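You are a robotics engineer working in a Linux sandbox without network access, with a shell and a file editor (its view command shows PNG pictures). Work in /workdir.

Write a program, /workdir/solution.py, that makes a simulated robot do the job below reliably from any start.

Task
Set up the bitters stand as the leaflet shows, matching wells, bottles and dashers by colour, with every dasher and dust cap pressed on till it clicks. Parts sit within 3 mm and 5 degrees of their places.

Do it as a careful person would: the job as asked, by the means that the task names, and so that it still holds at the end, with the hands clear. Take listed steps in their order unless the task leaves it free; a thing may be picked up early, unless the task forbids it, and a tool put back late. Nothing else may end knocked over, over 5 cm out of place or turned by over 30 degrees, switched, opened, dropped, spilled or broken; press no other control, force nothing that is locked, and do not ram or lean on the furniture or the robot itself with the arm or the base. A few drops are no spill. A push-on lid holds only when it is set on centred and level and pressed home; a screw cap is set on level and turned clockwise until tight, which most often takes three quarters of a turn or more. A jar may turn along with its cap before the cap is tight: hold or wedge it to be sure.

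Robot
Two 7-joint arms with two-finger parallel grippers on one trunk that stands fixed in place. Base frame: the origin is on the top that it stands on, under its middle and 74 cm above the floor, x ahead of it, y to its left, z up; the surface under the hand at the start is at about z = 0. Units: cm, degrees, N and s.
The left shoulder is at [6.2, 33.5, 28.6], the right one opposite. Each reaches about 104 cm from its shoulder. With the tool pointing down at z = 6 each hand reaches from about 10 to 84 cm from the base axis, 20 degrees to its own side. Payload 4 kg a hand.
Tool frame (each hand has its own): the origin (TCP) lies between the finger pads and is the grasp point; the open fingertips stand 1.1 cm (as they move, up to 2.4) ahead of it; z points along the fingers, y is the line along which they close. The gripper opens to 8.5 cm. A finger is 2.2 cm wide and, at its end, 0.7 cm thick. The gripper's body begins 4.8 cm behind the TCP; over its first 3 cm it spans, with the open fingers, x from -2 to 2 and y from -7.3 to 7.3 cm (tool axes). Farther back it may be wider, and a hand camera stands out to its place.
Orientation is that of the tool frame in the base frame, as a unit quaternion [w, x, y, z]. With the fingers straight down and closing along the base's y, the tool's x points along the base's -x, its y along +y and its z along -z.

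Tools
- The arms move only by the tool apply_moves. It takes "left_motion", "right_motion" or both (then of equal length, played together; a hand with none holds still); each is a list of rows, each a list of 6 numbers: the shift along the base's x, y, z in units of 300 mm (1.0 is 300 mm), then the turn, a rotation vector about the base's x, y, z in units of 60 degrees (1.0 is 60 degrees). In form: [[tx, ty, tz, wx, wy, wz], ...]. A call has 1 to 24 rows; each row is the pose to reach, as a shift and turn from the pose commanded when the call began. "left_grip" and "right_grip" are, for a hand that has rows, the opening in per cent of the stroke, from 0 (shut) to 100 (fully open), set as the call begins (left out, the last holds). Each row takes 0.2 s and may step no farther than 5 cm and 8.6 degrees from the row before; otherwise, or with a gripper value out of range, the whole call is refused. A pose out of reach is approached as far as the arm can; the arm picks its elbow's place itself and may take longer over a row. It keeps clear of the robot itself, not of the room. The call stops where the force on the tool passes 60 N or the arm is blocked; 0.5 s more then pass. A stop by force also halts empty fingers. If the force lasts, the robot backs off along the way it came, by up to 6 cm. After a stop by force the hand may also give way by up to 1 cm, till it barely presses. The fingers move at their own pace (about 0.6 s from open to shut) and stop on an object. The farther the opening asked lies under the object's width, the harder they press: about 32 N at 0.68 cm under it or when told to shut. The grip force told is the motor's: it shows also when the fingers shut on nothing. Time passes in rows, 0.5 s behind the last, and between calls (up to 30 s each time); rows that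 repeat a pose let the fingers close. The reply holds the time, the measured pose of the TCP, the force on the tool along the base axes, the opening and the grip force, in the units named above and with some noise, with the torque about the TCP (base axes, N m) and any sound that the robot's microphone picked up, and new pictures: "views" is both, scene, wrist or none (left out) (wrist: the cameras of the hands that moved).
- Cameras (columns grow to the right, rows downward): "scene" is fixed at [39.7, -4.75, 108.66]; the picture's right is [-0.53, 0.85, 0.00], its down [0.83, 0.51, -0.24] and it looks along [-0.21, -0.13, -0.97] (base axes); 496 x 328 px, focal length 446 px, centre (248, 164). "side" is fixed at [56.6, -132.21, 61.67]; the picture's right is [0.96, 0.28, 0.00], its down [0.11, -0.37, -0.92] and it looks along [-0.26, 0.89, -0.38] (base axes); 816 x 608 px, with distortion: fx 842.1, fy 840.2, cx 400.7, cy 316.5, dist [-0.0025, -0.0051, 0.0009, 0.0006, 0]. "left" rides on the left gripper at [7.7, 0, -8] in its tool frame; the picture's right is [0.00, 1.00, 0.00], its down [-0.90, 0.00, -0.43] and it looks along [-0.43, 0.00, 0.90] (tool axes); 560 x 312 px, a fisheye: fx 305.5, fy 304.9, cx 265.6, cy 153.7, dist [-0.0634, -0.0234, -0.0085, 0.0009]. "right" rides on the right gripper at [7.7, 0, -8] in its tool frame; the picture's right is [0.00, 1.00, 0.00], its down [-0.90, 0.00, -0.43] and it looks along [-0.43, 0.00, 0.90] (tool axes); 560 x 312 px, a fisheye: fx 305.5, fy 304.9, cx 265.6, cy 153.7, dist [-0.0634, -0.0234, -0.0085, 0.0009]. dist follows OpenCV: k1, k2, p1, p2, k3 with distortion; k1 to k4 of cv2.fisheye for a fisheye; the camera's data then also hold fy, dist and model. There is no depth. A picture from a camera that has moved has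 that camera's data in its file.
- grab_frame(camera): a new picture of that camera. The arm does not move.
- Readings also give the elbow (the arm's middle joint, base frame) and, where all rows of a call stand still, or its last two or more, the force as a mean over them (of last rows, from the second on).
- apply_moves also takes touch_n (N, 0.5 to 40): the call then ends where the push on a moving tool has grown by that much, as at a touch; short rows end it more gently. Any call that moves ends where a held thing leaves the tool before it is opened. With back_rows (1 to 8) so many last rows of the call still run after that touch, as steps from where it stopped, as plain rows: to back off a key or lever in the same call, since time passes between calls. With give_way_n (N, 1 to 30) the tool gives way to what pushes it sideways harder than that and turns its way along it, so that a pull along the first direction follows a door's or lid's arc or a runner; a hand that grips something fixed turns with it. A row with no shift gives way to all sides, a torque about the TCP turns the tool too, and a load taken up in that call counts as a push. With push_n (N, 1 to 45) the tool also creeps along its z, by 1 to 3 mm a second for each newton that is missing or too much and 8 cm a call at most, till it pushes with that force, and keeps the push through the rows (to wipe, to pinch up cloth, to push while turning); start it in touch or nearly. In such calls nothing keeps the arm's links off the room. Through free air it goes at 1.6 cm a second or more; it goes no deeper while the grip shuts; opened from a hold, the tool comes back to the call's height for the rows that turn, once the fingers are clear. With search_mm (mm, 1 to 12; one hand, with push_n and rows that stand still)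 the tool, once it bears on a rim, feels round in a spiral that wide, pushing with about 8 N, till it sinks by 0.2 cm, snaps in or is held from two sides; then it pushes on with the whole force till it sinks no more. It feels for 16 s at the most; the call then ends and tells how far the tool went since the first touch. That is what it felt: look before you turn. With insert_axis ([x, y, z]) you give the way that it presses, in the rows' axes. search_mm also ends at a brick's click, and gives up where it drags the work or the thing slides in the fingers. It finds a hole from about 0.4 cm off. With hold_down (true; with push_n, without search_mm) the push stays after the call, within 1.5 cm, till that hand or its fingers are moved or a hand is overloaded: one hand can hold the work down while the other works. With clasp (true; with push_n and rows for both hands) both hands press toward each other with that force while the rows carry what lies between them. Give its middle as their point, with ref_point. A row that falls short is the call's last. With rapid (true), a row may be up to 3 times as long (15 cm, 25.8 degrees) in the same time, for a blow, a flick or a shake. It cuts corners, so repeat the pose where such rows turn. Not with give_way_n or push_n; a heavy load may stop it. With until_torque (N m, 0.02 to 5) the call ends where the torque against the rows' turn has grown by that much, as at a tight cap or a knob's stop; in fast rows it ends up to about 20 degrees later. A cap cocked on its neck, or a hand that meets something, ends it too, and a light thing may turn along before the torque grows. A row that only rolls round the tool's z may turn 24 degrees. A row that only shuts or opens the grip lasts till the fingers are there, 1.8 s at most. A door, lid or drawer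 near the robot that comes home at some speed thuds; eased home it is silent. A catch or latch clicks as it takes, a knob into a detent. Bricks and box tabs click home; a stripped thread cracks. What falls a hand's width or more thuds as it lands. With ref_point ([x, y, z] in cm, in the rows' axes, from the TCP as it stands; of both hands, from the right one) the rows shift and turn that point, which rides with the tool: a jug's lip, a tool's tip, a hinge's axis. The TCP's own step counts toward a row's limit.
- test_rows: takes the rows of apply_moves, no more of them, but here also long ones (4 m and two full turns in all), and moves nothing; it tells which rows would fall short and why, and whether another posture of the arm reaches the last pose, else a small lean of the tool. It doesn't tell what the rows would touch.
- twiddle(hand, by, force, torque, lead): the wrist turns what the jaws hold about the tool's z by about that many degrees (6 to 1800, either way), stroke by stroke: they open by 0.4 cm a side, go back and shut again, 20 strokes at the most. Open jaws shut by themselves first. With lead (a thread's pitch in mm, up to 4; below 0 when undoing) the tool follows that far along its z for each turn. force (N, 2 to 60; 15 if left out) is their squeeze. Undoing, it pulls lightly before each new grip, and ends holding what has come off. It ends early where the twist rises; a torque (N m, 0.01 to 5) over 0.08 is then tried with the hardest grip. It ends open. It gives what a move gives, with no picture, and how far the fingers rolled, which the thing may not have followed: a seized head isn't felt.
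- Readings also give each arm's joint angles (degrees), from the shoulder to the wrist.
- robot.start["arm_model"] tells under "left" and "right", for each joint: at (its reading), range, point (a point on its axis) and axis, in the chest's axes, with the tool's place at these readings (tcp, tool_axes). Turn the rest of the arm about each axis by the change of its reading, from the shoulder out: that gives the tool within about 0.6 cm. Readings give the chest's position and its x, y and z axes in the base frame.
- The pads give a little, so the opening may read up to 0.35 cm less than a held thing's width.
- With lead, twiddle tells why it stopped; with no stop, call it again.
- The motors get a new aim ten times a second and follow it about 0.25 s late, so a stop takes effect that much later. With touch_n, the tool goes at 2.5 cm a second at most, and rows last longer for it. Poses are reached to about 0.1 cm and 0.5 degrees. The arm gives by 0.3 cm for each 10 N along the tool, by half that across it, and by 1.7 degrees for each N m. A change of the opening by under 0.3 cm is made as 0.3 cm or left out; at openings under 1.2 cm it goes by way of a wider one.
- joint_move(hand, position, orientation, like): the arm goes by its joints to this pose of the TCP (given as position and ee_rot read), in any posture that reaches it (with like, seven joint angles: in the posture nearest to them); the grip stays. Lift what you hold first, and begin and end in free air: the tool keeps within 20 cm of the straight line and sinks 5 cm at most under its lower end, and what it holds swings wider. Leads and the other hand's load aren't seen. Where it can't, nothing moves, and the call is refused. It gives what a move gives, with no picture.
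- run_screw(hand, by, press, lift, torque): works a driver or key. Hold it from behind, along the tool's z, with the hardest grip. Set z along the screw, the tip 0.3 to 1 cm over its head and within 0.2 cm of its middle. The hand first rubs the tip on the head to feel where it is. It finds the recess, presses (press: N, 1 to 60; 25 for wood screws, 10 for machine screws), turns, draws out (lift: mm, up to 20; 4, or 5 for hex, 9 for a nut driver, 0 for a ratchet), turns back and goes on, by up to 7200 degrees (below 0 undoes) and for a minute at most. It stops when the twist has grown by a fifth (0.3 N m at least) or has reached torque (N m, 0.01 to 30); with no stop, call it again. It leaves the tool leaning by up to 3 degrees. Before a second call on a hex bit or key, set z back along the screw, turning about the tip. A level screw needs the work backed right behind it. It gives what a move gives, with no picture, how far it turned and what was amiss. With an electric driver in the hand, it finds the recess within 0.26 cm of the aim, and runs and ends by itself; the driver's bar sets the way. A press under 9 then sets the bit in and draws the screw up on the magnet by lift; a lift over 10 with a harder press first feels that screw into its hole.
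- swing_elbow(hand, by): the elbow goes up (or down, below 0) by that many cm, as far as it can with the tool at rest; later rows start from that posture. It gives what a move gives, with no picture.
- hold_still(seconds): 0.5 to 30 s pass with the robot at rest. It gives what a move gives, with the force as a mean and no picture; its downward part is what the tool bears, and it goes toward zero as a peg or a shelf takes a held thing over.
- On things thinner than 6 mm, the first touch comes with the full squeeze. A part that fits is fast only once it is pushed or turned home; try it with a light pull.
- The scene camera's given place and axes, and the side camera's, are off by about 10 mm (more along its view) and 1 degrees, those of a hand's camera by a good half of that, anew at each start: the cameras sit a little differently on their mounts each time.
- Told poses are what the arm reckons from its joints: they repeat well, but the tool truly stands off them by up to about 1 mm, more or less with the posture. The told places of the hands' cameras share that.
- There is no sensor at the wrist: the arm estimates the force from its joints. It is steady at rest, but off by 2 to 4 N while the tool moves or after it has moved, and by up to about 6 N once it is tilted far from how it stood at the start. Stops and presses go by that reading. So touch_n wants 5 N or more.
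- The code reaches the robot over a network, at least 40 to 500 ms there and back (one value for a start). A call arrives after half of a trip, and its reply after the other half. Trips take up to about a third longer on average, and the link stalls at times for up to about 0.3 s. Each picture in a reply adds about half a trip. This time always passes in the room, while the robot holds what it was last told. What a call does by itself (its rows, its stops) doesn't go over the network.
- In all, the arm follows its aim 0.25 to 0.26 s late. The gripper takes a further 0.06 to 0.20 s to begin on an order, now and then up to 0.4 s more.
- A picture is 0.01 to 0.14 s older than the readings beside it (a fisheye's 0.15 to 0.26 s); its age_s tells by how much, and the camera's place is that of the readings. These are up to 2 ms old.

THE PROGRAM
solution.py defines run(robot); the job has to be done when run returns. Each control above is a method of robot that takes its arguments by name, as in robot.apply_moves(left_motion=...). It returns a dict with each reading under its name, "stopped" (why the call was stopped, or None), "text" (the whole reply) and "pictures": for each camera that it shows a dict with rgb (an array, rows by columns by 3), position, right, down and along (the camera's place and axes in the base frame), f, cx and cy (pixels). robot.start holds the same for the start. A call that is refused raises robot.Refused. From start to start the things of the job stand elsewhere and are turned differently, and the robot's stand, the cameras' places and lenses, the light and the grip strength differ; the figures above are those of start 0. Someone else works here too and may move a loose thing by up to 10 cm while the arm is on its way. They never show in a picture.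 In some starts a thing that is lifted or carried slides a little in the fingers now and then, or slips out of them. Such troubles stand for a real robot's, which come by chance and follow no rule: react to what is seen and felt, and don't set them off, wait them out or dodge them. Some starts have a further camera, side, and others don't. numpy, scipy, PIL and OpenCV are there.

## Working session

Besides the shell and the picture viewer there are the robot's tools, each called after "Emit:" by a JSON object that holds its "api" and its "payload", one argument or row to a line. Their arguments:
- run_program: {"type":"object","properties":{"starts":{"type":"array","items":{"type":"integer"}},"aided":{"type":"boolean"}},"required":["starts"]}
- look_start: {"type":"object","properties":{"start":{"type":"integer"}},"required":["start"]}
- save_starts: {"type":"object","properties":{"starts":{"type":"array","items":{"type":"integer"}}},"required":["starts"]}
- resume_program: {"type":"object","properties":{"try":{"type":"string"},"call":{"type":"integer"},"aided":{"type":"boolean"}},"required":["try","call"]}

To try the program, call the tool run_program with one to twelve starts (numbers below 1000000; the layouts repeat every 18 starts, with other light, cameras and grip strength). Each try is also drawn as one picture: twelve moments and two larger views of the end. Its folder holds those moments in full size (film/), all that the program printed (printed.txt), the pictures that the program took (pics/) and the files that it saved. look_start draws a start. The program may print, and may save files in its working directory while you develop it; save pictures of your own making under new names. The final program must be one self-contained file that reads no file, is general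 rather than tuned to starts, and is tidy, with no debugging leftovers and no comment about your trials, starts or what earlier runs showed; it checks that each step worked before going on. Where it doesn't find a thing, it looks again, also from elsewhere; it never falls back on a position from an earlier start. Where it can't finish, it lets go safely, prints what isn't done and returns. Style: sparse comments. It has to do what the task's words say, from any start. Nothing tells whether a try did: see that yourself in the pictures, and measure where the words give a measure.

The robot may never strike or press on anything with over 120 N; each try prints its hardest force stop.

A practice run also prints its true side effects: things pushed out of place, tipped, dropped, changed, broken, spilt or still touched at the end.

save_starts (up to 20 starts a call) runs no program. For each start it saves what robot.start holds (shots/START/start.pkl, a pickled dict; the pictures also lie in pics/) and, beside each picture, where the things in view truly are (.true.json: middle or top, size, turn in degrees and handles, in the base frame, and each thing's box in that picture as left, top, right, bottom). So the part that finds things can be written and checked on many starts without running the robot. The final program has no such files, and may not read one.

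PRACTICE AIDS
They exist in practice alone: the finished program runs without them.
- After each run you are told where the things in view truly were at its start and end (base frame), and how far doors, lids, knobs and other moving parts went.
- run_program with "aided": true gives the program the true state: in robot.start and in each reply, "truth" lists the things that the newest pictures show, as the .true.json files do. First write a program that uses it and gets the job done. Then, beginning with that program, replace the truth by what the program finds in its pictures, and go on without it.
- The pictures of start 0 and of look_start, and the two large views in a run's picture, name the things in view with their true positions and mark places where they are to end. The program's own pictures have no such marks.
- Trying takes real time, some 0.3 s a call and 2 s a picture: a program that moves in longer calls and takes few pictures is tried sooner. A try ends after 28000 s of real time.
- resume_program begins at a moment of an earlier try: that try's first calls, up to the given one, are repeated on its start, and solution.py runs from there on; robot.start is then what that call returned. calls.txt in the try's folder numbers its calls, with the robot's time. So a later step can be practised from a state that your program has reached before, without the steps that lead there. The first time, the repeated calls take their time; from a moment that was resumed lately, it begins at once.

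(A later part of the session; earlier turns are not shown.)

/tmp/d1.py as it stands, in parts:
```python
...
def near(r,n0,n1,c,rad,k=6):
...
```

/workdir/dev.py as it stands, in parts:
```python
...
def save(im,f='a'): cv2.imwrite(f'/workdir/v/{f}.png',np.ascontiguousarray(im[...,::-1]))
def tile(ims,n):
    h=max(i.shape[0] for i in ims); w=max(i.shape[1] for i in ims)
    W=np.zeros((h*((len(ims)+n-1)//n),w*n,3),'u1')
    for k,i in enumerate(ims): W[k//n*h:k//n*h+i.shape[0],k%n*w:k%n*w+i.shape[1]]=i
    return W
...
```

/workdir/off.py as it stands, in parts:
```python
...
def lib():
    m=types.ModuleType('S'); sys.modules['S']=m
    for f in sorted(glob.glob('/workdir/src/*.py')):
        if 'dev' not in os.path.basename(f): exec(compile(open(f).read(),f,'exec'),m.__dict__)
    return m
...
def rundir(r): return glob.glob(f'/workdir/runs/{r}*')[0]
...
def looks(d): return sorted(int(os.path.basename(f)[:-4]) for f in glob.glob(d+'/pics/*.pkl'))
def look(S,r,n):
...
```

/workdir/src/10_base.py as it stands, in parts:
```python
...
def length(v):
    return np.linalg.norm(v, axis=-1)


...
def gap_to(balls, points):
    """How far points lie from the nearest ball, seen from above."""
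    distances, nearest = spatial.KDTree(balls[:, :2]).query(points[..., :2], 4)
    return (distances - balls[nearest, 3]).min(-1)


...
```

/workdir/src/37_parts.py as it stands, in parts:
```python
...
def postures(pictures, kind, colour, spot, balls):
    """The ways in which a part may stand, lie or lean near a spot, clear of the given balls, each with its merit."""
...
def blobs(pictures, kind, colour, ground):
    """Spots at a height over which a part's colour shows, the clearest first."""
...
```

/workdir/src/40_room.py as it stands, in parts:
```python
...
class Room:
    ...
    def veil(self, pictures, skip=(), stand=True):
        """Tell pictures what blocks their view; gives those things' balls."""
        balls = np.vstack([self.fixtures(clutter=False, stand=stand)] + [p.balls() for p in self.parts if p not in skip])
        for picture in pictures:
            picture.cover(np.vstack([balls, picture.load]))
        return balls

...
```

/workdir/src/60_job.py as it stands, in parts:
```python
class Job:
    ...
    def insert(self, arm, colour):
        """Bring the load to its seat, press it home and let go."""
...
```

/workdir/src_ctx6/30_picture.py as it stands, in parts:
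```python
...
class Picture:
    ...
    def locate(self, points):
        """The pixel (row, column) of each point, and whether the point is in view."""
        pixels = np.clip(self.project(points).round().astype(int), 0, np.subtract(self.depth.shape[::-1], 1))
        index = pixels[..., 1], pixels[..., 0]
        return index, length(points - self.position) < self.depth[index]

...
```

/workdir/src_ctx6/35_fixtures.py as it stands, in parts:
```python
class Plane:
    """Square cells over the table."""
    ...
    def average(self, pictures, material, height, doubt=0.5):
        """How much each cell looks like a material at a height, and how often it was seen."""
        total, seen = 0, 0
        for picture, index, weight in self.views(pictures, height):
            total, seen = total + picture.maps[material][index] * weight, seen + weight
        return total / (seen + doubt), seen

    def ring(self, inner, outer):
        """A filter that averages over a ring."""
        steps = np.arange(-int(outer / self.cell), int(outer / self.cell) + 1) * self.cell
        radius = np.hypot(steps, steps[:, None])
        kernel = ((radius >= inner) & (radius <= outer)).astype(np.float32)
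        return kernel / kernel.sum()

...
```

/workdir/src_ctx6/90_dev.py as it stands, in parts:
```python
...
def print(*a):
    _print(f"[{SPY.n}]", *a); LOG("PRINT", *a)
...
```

```bash
cd /workdir && cat src/35_fixtures.py src/90_dev.py off.py dev.py lg.py; cat /tmp/e6.py /tmp/e7.py /tmp/d1.py
```

```text
class Plane:
    """Square cells over the table."""

    def __init__(self, cell, x=(-10, 90), y=(-70, 70)):
        self.cell, self.origin = cell, np.array([x[0], y[0], 0.0])
        xs, ys = np.arange(*x, cell), np.arange(*y, cell)
        self.points = grid(xs, ys, [0]).reshape(len(xs), len(ys), 3)

    def views(self, pictures, height):
        """For each picture, the pixel of each cell at a height, and how well it is seen."""
        points = self.points + height * UP
        for picture in pictures:
            index, seen = picture.locate(points)
            steep = (picture.position[2] - height) / length(points - picture.position)
            yield picture, index, (seen * ramp(steep, 0.35, 0.7)).astype(np.float32)

    def average(self, pictures, material, height, doubt=0.5):
        """How much each cell looks like a material at a height, and how often it was seen."""
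        total, seen = 0, 0
        for picture, index, weight in self.views(pictures, height):
            total, seen = total + picture.maps[material][index] * weight, seen + weight
        return total / (seen + doubt), seen

    def ring(self, inner, outer):
        """A filter that averages over a ring."""
        steps = np.arange(-int(outer / self.cell), int(outer / self.cell) + 1) * self.cell
        radius = np.hypot(steps, steps[:, None])
        kernel = ((radius >= inner) & (radius <= outer)).astype(np.float32)
        return kernel / kernel.sum()

    def best_row(self, scores, offsets):
        """The place (x, y, yaw) of a row of features whose scores add up best, and their mean."""
        best = (-np.inf, None)
        for yaw in np.arange(0, 360, 2.0):
            steps = np.round(np.outer(offsets, heading(yaw)[:2]) / self.cell).astype(int)
            total = sum(np.roll(score, -step, (0, 1)) for score, step in zip(scores, steps))
            if total.max() > best[0]:
                best = total.max(), np.r_[self.points.reshape(-1, 3)[total.argmax(), :2], yaw]
        return best[1], best[0] / len(offsets)


def ring_scores(plane, picture, index, weight):
    band, hole = plane.ring(2.65, 3.4), plane.ring(0, 2.0)
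    seen = cv2.filter2D(weight, -1, band)
    scores = []
    for colour in COLOURS:
        flat = picture.maps[colour][index] * weight
        scores.append((cv2.filter2D(flat, -1, band) - 1.5 * cv2.filter2D(flat, -1, hole)) / np.maximum(seen, 0.6))
    return np.array(scores), seen


def find_stand(pictures):
    plane, total, seen = Plane(0.4), 0, 0.5
    for view in plane.views(pictures, STAND[2]):
        scores, weight = ring_scores(plane, *view)
        total, seen = total + ndimage.maximum_filter(scores, (1, 5, 5)) * weight, seen + weight
    place, score = plane.best_row(total / seen, WELLS)
    LOG("stand", place, score)  # dev
    return place if score > 0.2 else None


def ring_middles(pictures, stand):
    """Sights of the rings' middles: picture, point in the stand's frame, pixel, directions that count."""
    sights = []
    for picture, colour in itertools.product(pictures, COLOURS):
        middle = np.array([[WELLS[COLOURS.index(colour)], 0, STAND[2]]])
        x, y, _ = placed(stand, middle)[0]
        plane = Plane(0.15, (x - 6, x + 6), (y - 6, y + 6))
        scores, seen = ring_scores(plane, *next(plane.views([picture], STAND[2])))
        score = scores[COLOURS.index(colour)] * (seen > 0.6) * (length(plane.points - [x, y, 0]) < 2.4)
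        if score.max() > 0.5:
            pixel = picture.project(plane.points.reshape(-1, 3)[score.argmax()] + STAND[2] * UP)
            sights.append((picture, middle, pixel, np.eye(2)))
    return sights


def fit_stand(pictures, stand, arm=None):
    """The stand's exact place, and the share of its rings' edges that agree; None if too few are in view.

    With an arm, the mount of its camera is fitted too.
    """
    def solve(sights, scale):
        def misses(x):
            parts = [dot(p.project(placed(x[:3], points), x[3:] if arm else None) - pixels, normals)
                     for p, points, pixels, normals in sights]
            return np.concatenate(parts + [(x[:3] - stand) * [6, 6, 2], x[3:] * 0.5])

        fit = optimize.least_squares(misses, np.r_[stand, arm.mount if arm else []], loss="cauchy", f_scale=scale)
        if arm:
            arm.mount = fit.x[3:]
        return fit.x[:3], (abs(fit.fun) < 1).sum() - len(fit.x)

    if arm:
        stand, _ = solve(ring_middles(pictures, stand), 2.0)
    for reach in (5, 3, 2, 2):
        sights, expected = [], 0
        for picture, colour, radii in itertools.product(pictures, COLOURS, ((2.62, 2.57), (3.42, 3.47))):
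            middle = [WELLS[COLOURS.index(colour)], 0, STAND[2]]
            points, outside = (middle + r * heading(np.arange(0, 360, 10)) for r in radii)
            good, pixels, normals = picture.edges(placed(stand, points), placed(stand, outside), colour, reach)
            expected += picture.locate(placed(stand, points))[1].sum()
            if good.any():
                sights.append((picture, points[good], pixels, normals))
        if expected < 30:
            return stand, None
        stand, agreeing = solve(sights, 0.5)
    LOG("fit_stand", stand, arm.mount.round(2).tolist() if arm else "", expected, round(agreeing / expected, 2))  # dev
    return stand, agreeing / expected


def find_leaflet(pictures, stand):
    """The leaflet's place, from the edges of its page; it stands beside the stand."""
    def frame(margin):
        across, up = LEAFLET[0] / 2 + margin, margin / 30
        return np.vstack([leaflet_face(np.linspace(-19, 19, 12), [-up, 1 + up]),
                          leaflet_face([-across, across], np.linspace(0.05, 0.95, 8))])

    def best(places, margin):
        points = placed(places, np.vstack([frame(-margin), frame(margin)]))
        facing = 0.45 * UP - 0.89 * heading(places[:, 2] + 90)
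        total, count = 0, 30
        for picture in pictures:
            index, seen = picture.locate(points)
            front = dot(unit(picture.position - points.mean(1)), facing) > 0.15
            inner, outer = np.split(picture.maps["paper"][index].astype(np.float32), 2, 1)
            seen = np.logical_and(*np.split(seen, 2, 1)) * front[:, None]
            total, count = total + ((inner - outer) * seen).sum(1), count + seen.sum(1)
        return places[np.argmax(total / count)], np.max(total / count)

    offsets = grid(np.arange(-30, 31, 3), np.arange(10, 41, 2.5), np.arange(-30, 31, 6))
    sides = [np.c_[placed(stand + [0, 0, turn], offsets * [1, 1, 0])[:, :2], offsets[:, 2] + stand[2] + turn]
             for turn in (0, 180)]
    place, score = best(np.vstack(sides), 2.0)
    for margin in (1.2, 0.6):
        steps = np.arange(-3, 4) * margin / 2
        place, _ = best(place + grid(steps, steps, 2 * steps), margin)
    LOG("leaflet", place, score)  # dev
    return place if score > 0.25 else None


def find_wall(pictures, leaflet):
    """The wall's normal and distance; it is taken to rise from the table's edge behind the leaflet."""
    plane = Plane(1.0, (-20, 100), (-80, 80))
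    wood, _ = plane.average(pictures, "wood", 0, 0.1)
    top = np.vstack([plane.points[ndimage.binary_opening(wood > 0.6, iterations=2)],
                     placed(leaflet, [[0, LEAFLET[1] / 2, 0]])])
    normals = heading(leaflet[2] + 90 + np.arange(-20, 21))
    distances = (top @ normals.T).max(0)
    nearest = np.argmin(distances - normals[:, :2] @ leaflet[:2])
    return normals[nearest], distances[nearest] + 2


def survey_table(pictures, balls):
    """Bare spots of the table top, and balls round unknown things on it."""
    plane = Plane(1.0)
    wood, seen = plane.average(pictures, "wood", 0, 0.1)
    bare = (wood > 0.6) & (seen > 0.8)
    other = (wood < 0.3) & (seen > 0.8) & (gap_to(balls, plane.points) > 1.5)
    other &= ndimage.distance_transform_edt(~bare) < 2.5
    other &= ndimage.binary_erosion(ndimage.binary_fill_holes(wood > 0.3))
    room = ndimage.distance_transform_edt(np.pad(bare | (gap_to(balls, plane.points) < 1.5), 1))[1:-1, 1:-1]
    clutter = [np.c_[plane.points[other] + z * UP, np.full(other.sum(), 1.2)] for z in (1, 3)]
    return plane.points[bare & (room > 7)], np.vstack(clutter)


def find_tall_things(pictures, balls):
    """A fence of balls round large white things, such as other leaflets, up to where the table shows behind them."""
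    plane, heights = Plane(2.5, (15, 105), (-85, 85)), np.arange(1, LEAFLET[2] + 1, 2.5)
    solid = np.array([plane.average(pictures, "wood", z, 0.1)[0] < 0.5 for z in heights])
    near = ndimage.distance_transform_edt(solid[0]) < 5
    solid[0] &= gap_to(balls, plane.points) > 5
    white = ndimage.binary_opening(solid[0] & (plane.average(pictures, "paper", 0, 0.1)[0] > 0.5))
    solid[0] = ndimage.binary_dilation(white, iterations=5, mask=solid[0])
    solid = np.logical_and.accumulate(solid)
    fence = solid & near & ~ndimage.binary_erosion(solid, border_value=1) & (np.indices(solid.shape).sum(0) % 2 == 0)
    points = (plane.points + np.multiply.outer(heights, UP)[:, None, None])[fence]
    return np.c_[points, np.full(len(points), 3.0)]


def find_block(pictures, dashers):
    """The drying block's place, from its row of holes, empty or not."""
    plane = Plane(0.3)
    dark, _ = plane.average(pictures, "hole", BLOCK[2])
    score = cv2.filter2D(dark, -1, plane.ring(0, 0.6)) - 2 * cv2.filter2D(dark, -1, plane.ring(1.1, 1.8))
    for dasher in dashers:
        score[length(plane.points[..., :2] - dasher.foot[:2]) < 0.4] = 0.5
    score = ndimage.gaussian_filter(ndimage.maximum_filter(score, 2), 1)
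    place, score = plane.best_row([score] * len(HOLES), HOLES)
    LOG("block", place, score)  # dev
    return place if score > 0.25 else None
import pickle, time, traceback, os, glob, copy
np.set_printoptions(precision=2, suppress=True, linewidth=200)
class Spy:
    def __init__(s, robot):
        s.r, s.n, s.t, s.Refused = robot, 0, 0.0, robot.Refused
        s.start = robot.start
    def __getattr__(s, name):
        f = getattr(s.r, name)
        def call(**k):
            s.n += 1
            r = f(**k); s.t = r.get("t", s.t)
            odd = [l for l in r["text"].splitlines() if l.startswith("heard") or "leant" in l]
            if name == "apply_moves" and JOB.room.wall is not None:
                for a in JOB.arms:
                    d = JOB.room.wall[1] - np.dot(r[a.name + "_elbow"], JOB.room.wall[0])
                    if d < 3 and a.name + "_motion" in k: LOG("elbow near wall", a.name, r[a.name + "_elbow"], round(d, 1))
            if r.get("stopped") and "as much as was asked" not in r["stopped"]: odd.append(r["stopped"])
            if odd and name != "test_rows": LOG(name, *odd)
            if name == "test_rows" and "fall short" in r["text"]: LOG("test_rows", r["text"][:150].replace("\n", " "))
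            return r
        return call
def LOG(*a):
    with open("log.txt", "a") as f: _print(f"[{SPY.n} {SPY.t:.0f}s]", *a, file=f)
_print = print
def print(*a):
    _print(f"[{SPY.n}]", *a); LOG("PRINT", *a)
def _state(job):
    r = job.room
    parts = [(p.kind.name, p.colour, p.foot, p.axis, next((c for (k, c), q in r.home.items() if q is p), None)) for p in r.parts]
    return dict(stand=r.stand, block=r.block, leaflet=r.leaflet, wall=r.wall, clutter=r.clutter, tall=r.tall, bare=r.bare, parts=parts,
                arms=[(a.mount, a.gain) for a in job.arms], busy=job.busy and job.busy.name, model=SPY.start["arm_model"], t=SPY.t, n=SPY.n)
_step, _look, _run = Job.step, Eyes.look, run
def step(job, kind):
    pickle.dump(_state(job), open(f"state_{SPY.n:04d}.pkl", "wb")); t0 = time.process_time()
    _step(job, kind)
Job.step = step
def look(eyes, arm):
    p = _look(eyes, arm); pickle.dump((_state(JOB), arm.opening, arm.load and (arm.load.kind.name, arm.load.colour, arm.load.foot, arm.load.axis)), open(f"pics/{SPY.n:03d}.pkl" if os.path.isdir("pics") else f"look_{SPY.n:03d}.pkl", "wb"))
    return p
Eyes.look = look
_init = Job.__init__
def init(job, robot):
    global JOB; JOB = job; _init(job, robot)
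Job.__init__ = init
def run(robot):
    global SPY; SPY = Spy(robot); t0 = time.time()
    if robot.start["t"] > 1:
        st = pickle.load(open(open("/workdir/resume.txt").read().strip(), "rb")); SPY.n = st["n"]
        SPY.start = dict(SPY.hold_still(seconds=0.5), arm_model=st["model"])
        _prepare = Job.prepare
        def prepare(job):
            if job.calibrated: return _prepare(job)
            job.calibrated = True
            r = job.room; K = {k.name: k for k in KINDS}
            for k in "stand block leaflet wall clutter bare tall".split(): setattr(r, k, st.get(k, r.tall))
            for kind, colour, foot, axis, well in st["parts"]:
                r.parts.append(Part(K[kind], colour, foot, axis))
                if well: r.home[K[kind], well] = r.parts[-1]; r.pressed.add((K[kind], well))
            for a, (m, g) in zip(job.arms, st["arms"]):
                a.mount, a.gain = m, g
                if a.name == st["busy"]: job.busy = a
            r.settle_arms()
        Job.prepare = prepare
    try: _run(SPY)
    except Exception as e:
        print("CRASH", repr(e), [(f.name, f.lineno) for f in traceback.extract_tb(e.__traceback__)][-5:]); LOG(traceback.format_exc())
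    print(f"end: home {len(JOB.room.home)}, sim {SPY.t:.0f}s real {time.time() - t0:.0f}s cpu {time.process_time():.0f}s")
"offline helpers: recorded runs"
import sys, glob, pickle, os, importlib, types, time
import numpy as np, cv2
from dev import load, tile, save
np.set_printoptions(precision=2,suppress=True,linewidth=200)
def lib():
    m=types.ModuleType('S'); sys.modules['S']=m
    for f in sorted(glob.glob('/workdir/src/*.py')):
        if 'dev' not in os.path.basename(f): exec(compile(open(f).read(),f,'exec'),m.__dict__)
    return m
RUNS={int(d.split('start')[1]):d for d in glob.glob('/workdir/runs/01[456]_start*')}
def raw(d):
    fs=sorted(f for f in glob.glob(d+'/pics/*.png') if f.endswith(('left.png','right.png')))
    return [(int(os.path.basename(f).split('_')[0]),'left' if 'left' in os.path.basename(f) else 'right',load(f)) for f in fs]
def things(d): return pickle.load(open(d+'/truth.pkl','rb'))
class FakeArm:
    def __init__(s,name): s.name=name; s.mount=np.zeros(6); s.gain=None; s.opening=8.5; s.load=None; s.shoulder=np.array([6.2,33.5 if name=='left' else -33.5,28.6])
_c,_s=np.cos(np.radians(25.3)),np.sin(np.radians(25.3))
def camtool():
    st=pickle.load(open('/workdir/shots/0/start.pkl','rb')); p=st['pictures']['right']
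    from scipy.spatial.transform import Rotation as R
    A=R.from_quat(np.roll(st['right_ee_rot'],-1)).as_matrix()
    return np.array([p['right'],p['down'],p['along']])@A,(np.array(p['position'])-st['right_position'])@A
CT=camtool()
def pictures(S,d):
    arms={n:FakeArm(n) for n in('left','right')}; out=[]; R=raw(d)
    for n,a in arms.items(): a.gain=S.wood_gain([p['rgb'] for k,c,p in R if c==n][:5])
    for k,c,p in R:
        a=arms[c]; told=np.array([p['right'],p['down'],p['along']]); a.axes=told.T@CT[0]; a.tcp=p['position']-a.axes@CT[1]
        q=S.Picture(a,p); q.n=k; out.append(q.cover(np.zeros((0,4))))
    return arms,out
def true_parts(S,T):
    out=[]
    for t in T:
        n=t['name']; c=np.array(t['centre'],float)
        k=S.BOTTLE if 'bottle' in n else S.DASHER if 'dasher' in n else S.CAP if n=='dust cap' else None
        if k is None: continue
        h={'bottle':13.5,'dasher':5.9,'dust cap':2.1}[k.name]/2
        ax=S.UP.copy() if t['tilt']<30 else S.heading(t['yaw']+90)
        p=S.Part(k,n.split()[0] if k is not S.CAP else 'black',c-h*ax,ax)
        if p.upright: p.foot[2]=t['foot_top_z'][0]
        if not any(q.kind is k and S.length(q.foot-p.foot)<.5 for q in out): out.append(p)
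    return out
def place(T,n):
    t=[t for t in T if t['name']==n]
    return np.r_[t[0]['centre'][:2],t[0]['yaw']] if t else None
def calibrated(S,s):
    M=pickle.load(open('/workdir/mounts.pkl','rb')); arms,P=pictures(S,RUNS[s])
    for n,a in arms.items(): a.mount=M[s][n]
    return arms,P,things(RUNS[s])
def crop(p,c,r,size=140,marks=()):
    uv=p.project(np.array(c)); k=size/2/(r*305/np.linalg.norm(c-p.position))
    A=np.array([[k,0,size/2-k*uv[0]],[0,k,size/2-k*uv[1]]]); im=cv2.warpAffine(np.clip(p.rgb*1.2,0,255).astype('u1'),A,(size,size),flags=cv2.INTER_CUBIC)
    for pts,col in marks:
        for q in np.atleast_2d(pts): cv2.circle(im,tuple((A@[*q,1]*8).round().astype(int)),4,col,-1,cv2.LINE_AA,3)
    return im
def phase_a(P): return [p for a in {p.arm for p in P} for p in [q for q in P if q.arm is a][:5]]
def rundir(r): return glob.glob(f'/workdir/runs/{r}*')[0]
def room_of(S,st,start=None):
    class R: pass
    r=R(); r.start=dict(pickle.load(open('/workdir/shots/0/start.pkl','rb')),arm_model=st['model']); arms=[S.Arm(r,n) for n in('left','right')]
    room=S.Room(arms); K={k.name:k for k in S.KINDS}
    for k in "stand block leaflet wall clutter bare tall".split(): setattr(room,k,st.get(k,room.tall))
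    for kind,colour,foot,axis,well in st['parts']:
        room.parts.append(S.Part(K[kind],colour,foot,axis))
        if well: room.home[K[kind],well]=room.parts[-1]
    for a,(m,g) in zip(arms,st['arms']): a.mount,a.gain=m,g
    if room.wall is not None: room.settle_arms()
    return room,arms
def looks(d): return sorted(int(os.path.basename(f)[:-4]) for f in glob.glob(d+'/pics/*.pkl'))
def look(S,r,n):
    "picture and room at look n of run r"
    d=rundir(r); k=looks(d).index(n)
    fs=sorted((f for f in glob.glob(d+'/pics/*.png') if not os.path.basename(f).startswith('000') and f.endswith(('left.png','right.png'))),key=lambda f:int(os.path.basename(f).split('_')[0]))
    p=load(fs[k]); name='left' if 'left' in os.path.basename(fs[k]) else 'right'
    st,opening,ld=pickle.load(open(f'{d}/pics/{n:03d}.pkl','rb')); room,arms=room_of(S,st)
    a=FakeArm(name); a.mount,a.gain=st['arms'][name=='right']; a.opening=opening
    told=np.array([p['right'],p['down'],p['along']]); a.axes=told.T@CT[0]; a.tcp=p['position']-a.axes@CT[1]
    if ld:
        a.load=S.Part({k.name:k for k in S.KINDS}[ld[0]],*ld[1:]); a.carried=lambda:S.replace(a.load,foot=a.tcp+a.axes@a.load.foot,axis=a.axes@a.load.axis)
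    return S.Picture(a,p),room
def setpose(S,arm,pose):
    from scipy.spatial.transform import Rotation as R
    arm.pose=arm.unwound(pose); arm.reply=dict(arm.reply); arm.reply[arm.name+'_position']=arm.pose[:3]; arm.reply[arm.name+'_elbow']=arm.elbow(arm.pose)
    arm.reply[arm.name+'_ee_rot']=np.roll(R.from_matrix(S.attitude(arm.pose)).as_quat(),1); arm.can_follow=lambda p:True
def state_before(r,n):
    f=[f for f in sorted(glob.glob(rundir(r)+'/state_*.pkl')) if int(f[-8:-4])<=n][-1]; return pickle.load(open(f,'rb'))
import numpy as np, json, cv2, pickle, glob
from scipy.spatial.transform import Rotation as Ro
np.set_printoptions(precision=3,suppress=True,linewidth=200)
def load(f):
    d=json.load(open(f.replace('.png','.json'))); d={k:(np.array(v) if isinstance(v,list) else v) for k,v in d.items()}
    d['rgb']=cv2.imread(f)[...,::-1].copy(); return d
def proj(p,P):
    P=np.asarray(P,float)-p['position']; x,y,z=P@p['right'],P@p['down'],P@p['along']
    k=p.get('dist')
    if p.get('model')=='fisheye':
        r=np.hypot(x,y)+1e-9; t=np.arctan2(r,z); t2=t*t; s=t*(1+t2*(k[0]+t2*(k[1]+t2*(k[2]+t2*k[3]))))/r; a,b=x*s,y*s
    else:
        a,b=x/z,y/z
        if k is not None:
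            r=a*a+b*b; s=1+r*(k[0]+r*(k[1]+r*k[4])); a,b=a*s+2*k[2]*a*b+k[3]*(r+2*a*a),b*s+k[2]*(r+2*b*b)+2*k[3]*a*b
    return np.stack([p['cx']+p['f']*a,p['cy']+p.get('fy',p['f'])*b],-1)
def truth(s):
    T={}
    for f in glob.glob(f'/workdir/shots/{s}/pics/*.true.json'):
        for t in json.load(open(f))['things']: T[(t['name'],tuple(t['centre']))]=t
    return list(T.values())
def plane(p,c,w,z0,z1,ppc=60,grid=1):
    "picture resampled on the vertical plane through c facing the camera"
    d=np.array(c[:2])-p['position'][:2]; d/=np.linalg.norm(d); u=np.array([d[1],-d[0],0])
    U,Z=np.meshgrid(np.arange(-w,w,1/ppc),np.arange(z1,z0,-1/ppc))
    uv=proj(p,np.array([c[0],c[1],0])+U[...,None]*u+Z[...,None]*np.array([0,0,1.])).astype('f4')
    im=cv2.remap(p['rgb'],uv[...,0],uv[...,1],cv2.INTER_CUBIC)
    im=(255*(im/255.)**0.7).astype('u1'); o=im.copy()
    for z in np.arange(np.ceil(z0),z1,grid):
        y=int((z1-z)*ppc); cv2.line(o,(0,y),(im.shape[1],y),(0,255,255),1); cv2.putText(im,'%g'%z,(2,y),0,.45,(255,255,255),1)
    for x in np.arange(-np.floor(w),w,grid): cv2.line(o,(int((x+w)*ppc),0),(int((x+w)*ppc),im.shape[0]),(0,255,255),1)
    return cv2.addWeighted(im,.75,o,.25,0)
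def save(im,f='a'): cv2.imwrite(f'/workdir/v/{f}.png',np.ascontiguousarray(im[...,::-1]))
def tile(ims,n):
    h=max(i.shape[0] for i in ims); w=max(i.shape[1] for i in ims)
    W=np.zeros((h*((len(ims)+n-1)//n),w*n,3),'u1')
    for k,i in enumerate(ims): W[k//n*h:k//n*h+i.shape[0],k%n*w:k%n*w+i.shape[1]]=i
    return W
def top(p,c,yaw,wx,wy,z,ppc=40):
    u=np.array([np.cos(np.radians(yaw)),np.sin(np.radians(yaw)),0]); v=np.array([-u[1],u[0],0])
    U,V=np.meshgrid(np.arange(-wx,wx,1/ppc),np.arange(wy,-wy,-1/ppc))
    uv=proj(p,np.array([c[0],c[1],z])+U[...,None]*u+V[...,None]*v).astype('f4')
    im=cv2.remap(p['rgb'],uv[...,0],uv[...,1],cv2.INTER_CUBIC); o=im.copy()
    for x in np.arange(-np.floor(wx),wx,1): cv2.line(o,(int((x+wx)*ppc),0),(int((x+wx)*ppc),im.shape[0]),(0,255,255),1); cv2.putText(im,'%g'%x,(int((x+wx)*ppc),12),0,.4,(255,255,255),1)
    for y in np.arange(-np.floor(wy),wy,1): cv2.line(o,(0,int((y+wy)*ppc)),(im.shape[1],int((y+wy)*ppc)),(0,255,255),1)
    return cv2.addWeighted(im,.8,o,.2,0)
import sys,re,glob
d=glob.glob(f'/workdir/runs/{sys.argv[1]}*')[0]; a,b=(int(x) for x in sys.argv[2:4]) if len(sys.argv)>3 else (0,99999); pat=sys.argv[4] if len(sys.argv)>4 else ''
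for l in open(d+'/log.txt'):
    m=re.match(r'\[(\d+) (\d+)s\] (.*)',l)
    if m and a<=int(m[1])<=b and (pat and re.search(pat,m[3]) or not pat and not m[3].startswith('  ')): print(m[1],re.sub(r' +',' ',m[3])[:140])
from off import *
S=lib(); M=[]; S.LOG=lambda *a: M.append(a)
for r,n0,n1 in (('031_start59',0,0),('031_start66',0,0),('031_start68',0,0)):
    d=rundir(r); L=open(d+'/log.txt').read().splitlines()
    st=[int(l.split()[0][1:]) for l in L if '] stock' in l]; inj=[l for l in L if 'INJECT' in l][-1]; n0=int(inj.split()[0][1:]); n1=[n for n in st if n>n0][0]
    LL=[look(S,r,n) for n in looks(d) if n0<n<=n1]; P=[l[0] for l in LL]; room=LL[-1][1]; M.clear()
    ok=S.Eyes(None,room).take_stock(P); print(r,inj,len(P),ok,[(str(p),p.foot.round(1),p.axis.round(1),p.ground) for p in room.loose() if room.over_stand(p)])
    for a in M:
        if a[0]=='  ' and a[3][2]>3: print('    ',a[1:])
    for a in room.arms: setpose(S,a,room.berths[a])
    pl=S.Planner(room)
    for p in filter(room.over_stand,room.loose()):
        c=room.wanting(p.kind)[0] if p.kind is S.CAP else p.colour
        F=pl.fittings(p,room.seat(p.kind,c),room.stack(c),None); print('  fit',len(F),F and (F[0].pose,F[0].merit,F[0].opening),[len(pl.grasps(a,p)) for a in room.arms])
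from off import *
S=lib(); r='034_start61'
ims=[]
for r,n in [(r,396),(r,524),(r,584),(r,281),('034_start54',383),('034_start54',380)]:
    p,room=look(S,r,n); im=np.clip(p.rgb*1.2,0,255).astype('u1').copy()
    cv2.putText(im,str(n),(3,18),0,.6,(255,255,0),2); ims.append(cv2.resize(im,None,fx=.7,fy=.7))
save(tile(ims,3))
from off import *
import sys
S=lib()
def near(r,n0,n1,c,rad,k=6):
    out=[]
    for n in looks(rundir(r)):
        if n0<=n<=n1:
            p,room=look(S,r,n); p.cover(np.zeros((0,4)))
            if p.locate(np.array(c))[1]:
                im=crop(p,c,rad,180); cv2.putText(im,str(n),(2,12),0,.45,(255,255,0),1); out.append((S.length(p.position-c),im))
    out.sort(key=lambda t:t[0]); out=[o[1] for o in out[:k]]
    return out+[np.zeros((180,180,3),'u1')]*(k-len(out))
if __name__=='__main__':
    save(tile(near('031_start59',180,312,[38.4,4.4,9],11)+near('031_start66',580,870,[34.2,-16.8,5.3],6)+near('031_start68',311,506,[4.9,2.1,1.4],9),6))
```

```bash
cd /workdir && ./py lg.py 037_start89 0 460 | cut -c1-150 | head -70; grep -n -A14 "stock" runs/037_start89/log.txt | head -80; cat > /tmp/f1.py <<'E'
import sys; sys.path.insert(0,'/tmp')
from d1 import *
r='037_start89'
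save(tile(near(r,0,226,[54.2,-2.6,1],6,12)+near(r,380,470,[53.2,-1.6,1],6,6),6))
E
./py /tmp/f1.py
```

```text
35 stand [47.2 4.8 2. ] 0.83212775
35 leaflet [47.31 27.89 0.2 ] 0.6349291349712171
77 fit_stand [47.28 4.9 4.29] [-0.44, -0.4, -1.3, 0.17, 0.24, -0.4] 2943 0.85
123 fit_stand [47.35 4.98 4.37] [-0.16, -0.59, -1.1, -0.02, 0.45, 0.19] 2975 0.93
123 fit_stand [47.32 4.95 4.31] 5874 0.86
123 check red bottle -0.27 0.2
123 check green bottle -0.33 0.2
123 check yellow bottle -0.3 0.21
123 check purple bottle -0.21 0.16
123 block [ 59.9 -10. 6. ] 0.64482987
123 stock 11 
151 fit_stand [47.32 4.95 4.33] 7098 0.85
151 check red bottle -0.26 0.21
151 check green bottle -0.32 0.21
151 check yellow bottle -0.3 0.21
151 check purple bottle -0.21 0.17
151 block [ 59.9 -10. 6. ] 0.6412285
151 stock 11 
178 fit_stand [47.32 4.95 4.33] 8087 0.84
178 check red bottle -0.26 0.2
178 check green bottle -0.32 0.21
178 check yellow bottle -0.31 0.21
178 check purple bottle -0.2 0.17
178 block [ 59.9 -10. 6. ] 0.63258636
178 stock 11 
222 fit_stand [47.32 4.95 4.32] 10004 0.83
222 check red bottle -0.28 0.2
222 check green bottle -0.31 0.21
222 check yellow bottle -0.3 0.21
222 check purple bottle -0.19 0.17
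222 block [ 59.9 -10. 6. ] 0.6450675
222 stock 11 
225 pick green bottle right [ 11.3 5.1 13.3 345. 0. ] 4.6 11.1
226 track green bottle [ 0.08 -0.08 0.02] 0.74 0.76
229 track green bottle [-0. 0.02 0.02] 0.87 0.74
230 grip 2.28 35.8 [ 0.05 0.06 13.33]
237 load [-0.03 -0.04 -0.04] 0.0 0.56 2.28
237 fit_stand [47.34 4.88 4.11] 123 0.88
239 load [-0.06 0.04 0.09] -0.0 0.58 2.28
239 fit_stand [47.33 4.89 4.12] 244 0.89
242 feel [0. 0.] dz -0.0 [0.8 0.9 1.5] [0.07 0.04]
246 track green bottle [-0.06 0.06 0.04] 0.58 0.62
250 pick purple bottle right [ 25.3 9.6 13.4 345. 0. ] 4.6 10.8
251 track purple bottle [-0.03 -0.03 -0. ] 0.77 0.65
254 track purple bottle [ 0.05 0.01 -0.06] 0.83 0.65
255 grip 2.32 35.6 [-0.08 -0. 13.41]
262 load [-0.02 -0.07 -0.03] -0.0 0.85 2.32
262 fit_stand [47.29 4.92 4.25] 121 0.98
264 load [-0.05 0.05 0.03] 0.0 0.74 2.32
264 fit_stand [47.33 4.92 4.17] 233 0.94
267 feel [0. 0.] dz 0.02 [1.2 1.1 1.9] [0.03 0.05]
271 track purple bottle [-0.07 0.03 0.08] 0.54 0.71
275 pick red bottle right [ 27.7 -24.4 13.4 240. -15. ] 4.6 10.2
276 track red bottle [ 0.01 -0.03 -0.04] 0.9 0.72
279 track red bottle [0.01 0.01 0.03] 0.9 0.63
280 grip 2.32 36.2 [ 3.19 0.01 12.92]
287 load [-0.02 0.01 0.01] 0.0 0.76 2.32
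287 fit_stand [47.29 4.82 3.96] 58 0.9
289 load [-0.06 0.03 -0.02] 0.0 0.77 2.32
289 fit_stand [47.29 4.84 4.23] 120 0.85
292 feel [0. 0.] dz 0.06 [0.3 1.8 1.2] [0.01 0.06]
296 track red bottle [-0.04 0.08 0.04] 0.59 0.8
308 pick yellow bottle left [ 6.1 -15.7 13.3 165. 0. ] 4.6 10.1
309 track yellow bottle [ 0.03 0.12 -0.03] 0.71 0.7
312 track yellow bottle [ 0.04 -0.02 0.06] 0.76 0.63
313 grip 2.37 35.5 [ 0.08 -0.02 13.26]
321 load [-0.04 -0.04 0.05] 0.0 0.7 2.37
321 fit_stand [47.35 4.99 4.43] 80 0.98
323 load [-0.04 0.02 0.05] 0.0 0.69 2.37
323 fit_stand [47.36 4.99 4.44] 153 0.98
63:[123 164s] stock 11 
64-    red bottle [ 27.5 -24.6   0. ] [0. 0. 1.] 
65-    green bottle [11.2  5.1  0. ] [0. 0. 1.] 
66-    yellow bottle [  6.1 -15.7   0. ] [0. 0. 1.] 
67-    purple bottle [25.3  9.6  0.1] [0. 0. 1.] 
68-    red dasher [74.8 -4.7 -0. ] [0. 0. 1.] 
69-    green dasher [50.5 -5.6  1.3] [-0.  1.  0.] 
70-    yellow dasher [68.5 -9.3  0.6] [0. 0. 1.] 
71-    purple dasher [55.8 -5.9  1.4] [0. 1. 0.] 
72-    black dust cap [71.7  9.1 -0. ] [0. 0. 1.] 
73-    black dust cap [70.5 -2.9 -0. ] [0. 0. 1.] 
74-    black dust cap [76.1  0.5 -0. ] [0. 0. 1.]
75-[151 229s] fit_stand [47.32  4.95  4.33]  7098 0.85
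76-[151 229s] check red bottle -0.26 0.21
77-[151 229s] check green bottle -0.32 0.21
--
134:[151 229s] stock 11 
135-    red bottle [ 27.5 -24.7   0. ] [0. 0. 1.] 
136-    green bottle [11.2  5.1  0. ] [0. 0. 1.] 
137-    yellow bottle [  6.1 -15.7   0. ] [0. 0. 1.] 
138-    purple bottle [25.3  9.6  0.1] [0. 0. 1.] 
139-    red dasher [74.8 -4.7 -0. ] [0. 0. 1.] 
140-    green dasher [50.5 -5.6  1.4] [-0.  1.  0.] 
141-    yellow dasher [68.5 -9.3  0.6] [0. 0. 1.] 
142-    purple dasher [55.8 -5.9  1.4] [0. 1. 0.] 
143-    black dust cap [71.7  9.2 -0. ] [0. 0. 1.] 
144-    black dust cap [70.5 -2.9 -0. ] [0. 0. 1.] 
145-    black dust cap [76.1  0.5 -0. ] [0. 0. 1.]
146-[178 301s] fit_stand [47.32  4.95  4.33]  8087 0.84
147-[178 301s] check red bottle -0.26 0.2
148-[178 301s] check green bottle -0.32 0.21
--
203:[178 301s] stock 11 
204-    red bottle [ 27.5 -24.6   0. ] [0. 0. 1.] 
205-    green bottle [11.2  5.1  0. ] [0. 0. 1.] 
206-    yellow bottle [  6.1 -15.7   0. ] [0. 0. 1.] 
207-    purple bottle [25.3  9.6  0.1] [0. 0. 1.] 
208-    red dasher [74.8 -4.7 -0. ] [0. 0. 1.] 
209-    green dasher [50.5 -5.6  1.4] [-0.  1.  0.] 
210-    yellow dasher [68.5 -9.3  0.6] [0. 0. 1.] 
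211-    purple dasher [55.8 -5.9  1.4] [0. 1. 0.] 
212-    black dust cap [71.7  9.2 -0. ] [0. 0. 1.] 
213-    black dust cap [76.1  0.5 -0. ] [0. 0. 1.] 
214-    black dust cap [70.5 -2.9 -0. ] [0. 0. 1.]
215-[222 388s] fit_stand [47.32  4.95  4.32]  10004 0.83
216-[222 388s] check red bottle -0.28 0.2
217-[222 388s] check green bottle -0.31 0.21
--
273:[222 388s] stock 11 
274-    red bottle [ 27.5 -24.6   0. ] [0. 0. 1.] 
275-    green bottle [11.3  5.1 -0. ] [0. 0. 1.] 
276-    yellow bottle [  6.1 -15.7  -0. ] [0. 0. 1.] 
277-    purple bottle [25.3  9.6  0.1] [0. 0. 1.] 
278-    red dasher [74.8 -4.7 -0. ] [0. 0. 1.] 
279-    green dasher [50.5 -5.6  1.4] [-0.  1.  0.] 
280-    yellow dasher [68.5 -9.3  0.6] [0. 0. 1.] 
281-    purple dasher [55.8 -5.9  1.4] [0. 1. 0.] 
282-    black dust cap [71.7  9.2 -0. ] [0. 0. 1.] 
283-    black dust cap [70.5 -2.9 -0. ] [0. 0. 1.] 
284-    black dust cap [76.2  0.6 -0. ] [0. 0. 1.]
285-[225 421s] pick green bottle right [ 11.3   5.1  13.3 345.    0. ] 4.6 11.1
286-[226 421s] track green bottle [ 0.08 -0.08  0.02] 0.74 0.76
287-[229 425s] track green bottle [-0.    0.02  0.02] 0.87 0.74
--
467:[684 1141s] stock 12 
468-    black dust cap [50.6  0.3  0.6] [ 1.  -0.1  0. ]
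469-[684 1141s] PRINT Setback: no dust cap is within reach.
470-[719 1196s] fit_stand [47.31  4.94  4.24]  411 0.92
471-[719 1196s] check black dust cap 0.69 0.94
472-[719 1196s] check black dust cap 0.86 0.94
473-[719 1196s] check black dust cap 0.8 0.95
474-[719 1196s] check purple dasher 0.84 0.92
475-[719 1196s] check black dust cap 0.22 0.34
476-[719 1196s] block [ 59.9 -10.3   8. ] 0.5123275
477-[719 1196s]    dust cap black [51.9  0.2 -0. ] 0.75 0.49 0.75 [0. 0. 1.] False
478-[719 1196s]    dust cap black [52.8  0.1  0.6] 0.90 0.81 0.90 [-1.    0.05  0.  ] False
479-[719 1196s]    dust cap black [60.   9.9 -0. ] 0.55 0.59 0.55 [0. 0. 1.] False
480-[719 1196s]    dust cap black [60.8  9.8  0.6] 0.66 0.58 0.66 [-1.   -0.07  0.  ] False
481-[719 1196s]    dust cap black [-10.5  -9.5   0.6] 0.42 0.34 0.42 [-0.86 -0.52  0.  ] False
--
```

View /workdir/v/a.png

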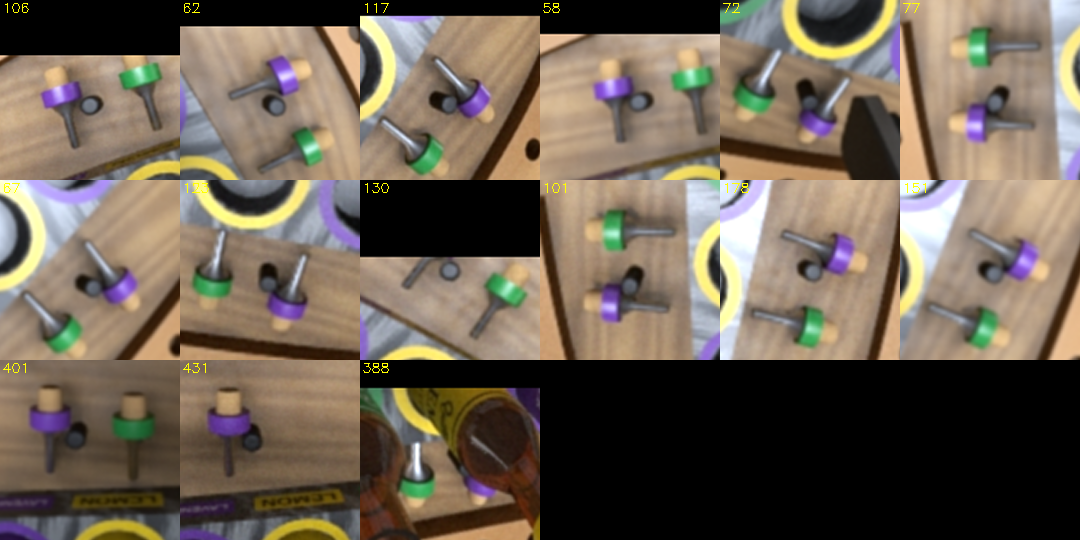

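```bash
cd /workdir && cat > /tmp/f2.py <<'E'
from off import *
S=lib(); M=[]; S.LOG=lambda *a: M.append(a)
r='037_start89'; d=rundir(r)
LL=[look(S,r,n) for n in looks(d) if n<=123]; P=[l[0] for l in LL]
P=[]
st=look(S,r,226)[1]
for n in looks(d):
    if n<=123:
        p,_=look(S,r,n); a=st.arms[p.arm.name=='right']; p.arm.mount,p.arm.gain=a.mount,a.gain; P.append(p)
room=st
room.parts=[p for p in room.parts if p.kind is not S.CAP]
balls=room.veil(P)
c=np.array([54.2,-2.6,0])
sp=S.blobs(P,S.CAP,'black',0.0); print(sp[:12], S.length(sp-c).min())
plane=S.Plane(.4); lk,_=plane.average(P,'black',1.05); i=np.unravel_index(S.length(plane.points-c).argmin(),lk.shape)
sl=slice(i[0]-4,i[0]+5),slice(i[1]-4,i[1]+5)
print(lk[sl]); l2=S.ndimage.gaussian_filter(lk,.7*1.6)-S.ndimage.gaussian_filter(lk,2.5*1.6); print(l2[sl].max())
wood,seen=plane.average(P,'wood',0,.1); ring,seen=plane.ring(1.6,2.4),np.minimum(seen,1)
print((cv2.filter2D(wood*seen,-1,ring)/(cv2.filter2D(seen,-1,ring)+.05))[sl])
print(S.gap_to(balls[balls[:,2]-balls[:,3]<4],c[None]))
near=sorted((p for p in P if p.locate(c+S.UP)[1]),key=lambda p:S.length(p.position-c))[:8]
for p,m in S.postures(near,S.CAP,'black',c,balls): print(p.foot,p.axis,m)
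print(M)
E
./py /tmp/f2.py; head -c 2500 runs/037_start89/printed.txt; ls runs/037_start89
```

```text
[[54.4 -2.8  0. ]
 [70.8 -2.8  0. ]
 [72.   9.2  0. ]
 [76.4  0.4  0. ]
 [58.8 10.   0. ]
 [ 1.6 -4.   0. ]
 [43.2  8.8  0. ]
 [46.4  8.8  0. ]
 [52.8  9.6  0. ]
 [34.8  8.   0. ]
 [54.4  9.6  0. ]
 [47.2  1.2  0. ]] 0.2828427124739859
[[0.   0.   0.   0.   0.   0.   0.   0.   0.  ]
 [0.   0.   0.   0.   0.   0.   0.   0.   0.  ]
 [0.   0.   0.   0.02 0.03 0.06 0.09 0.05 0.  ]
 [0.   0.   0.11 0.38 0.61 0.72 0.56 0.19 0.  ]
 [0.01 0.06 0.4  0.93 0.95 0.96 0.93 0.4  0.02]
 [0.4  0.6  0.91 0.92 0.86 0.95 0.89 0.32 0.02]
 [0.38 0.   0.62 0.96 0.97 0.95 0.58 0.22 0.06]
 [0.   0.   0.53 0.96 0.95 0.76 0.42 0.29 0.19]
 [0.   0.   0.86 0.93 0.   0.   0.69 0.   0.31]]
0.6186556
[[0.84 0.8  0.77 0.76 0.76 0.76 0.77 0.78 0.81]
 [0.77 0.74 0.72 0.74 0.76 0.76 0.78 0.79 0.8 ]
 [0.75 0.74 0.76 0.78 0.8  0.8  0.79 0.81 0.8 ]
 [0.76 0.77 0.81 0.83 0.84 0.83 0.82 0.81 0.81]
 [0.74 0.77 0.81 0.84 0.86 0.85 0.82 0.8  0.79]
 [0.75 0.78 0.84 0.86 0.88 0.87 0.84 0.8  0.76]
 [0.77 0.8  0.85 0.89 0.9  0.88 0.85 0.79 0.75]
 [0.78 0.81 0.84 0.86 0.87 0.85 0.82 0.78 0.74]
 [0.79 0.8  0.8  0.8  0.81 0.78 0.76 0.74 0.73]]
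[0.67]
[54.14 -2.61 -0.  ] [0. 0. 1.] 0.6072078909392457
[53.7  -2.47  0.63] [ 0.94 -0.35  0.  ] 0.5501800553417506
[('  ', 'dust cap', 'black', array([54.1, -2.6, -0. ]), '0.72 0.55 0.72', array([0., 0., 1.]), np.False_), ('  ', 'dust cap', 'black', array([53.7, -2.5,  0.6]), '0.78 0.51 0.78', array([ 0.94, -0.35,  0.  ]), np.False_)]
[656] Setback: a dust cap is missing.
[684] Setback: no dust cap is within reach.
[719] Setback: no dust cap is within reach.
[751] Setback: no dust cap is within reach.
[786] Setback: no dust cap is within reach.
[822] Setback: no dust cap is within reach.
[829] Not done: the dust cap for the purple well.
[829] end: home 11, sim 1370s real 1709s cpu 167s
calls.txt
film
film.png
log.txt
pics
printed.txt
solution.py
state_0222.pkl
state_0246.pkl
state_0271.pkl
state_0296.pkl
state_0330.pkl
state_0360.pkl
state_0388.pkl
state_0418.pkl
state_0453.pkl
state_0484.pkl
state_0512.pkl
state_0545.pkl
state_0573.pkl
state_0602.pkl
state_0629.pkl
state_0656.pkl
state_0684.pkl
state_0719.pkl
state_0751.pkl
state_0786.pkl
state_0822.pkl
```

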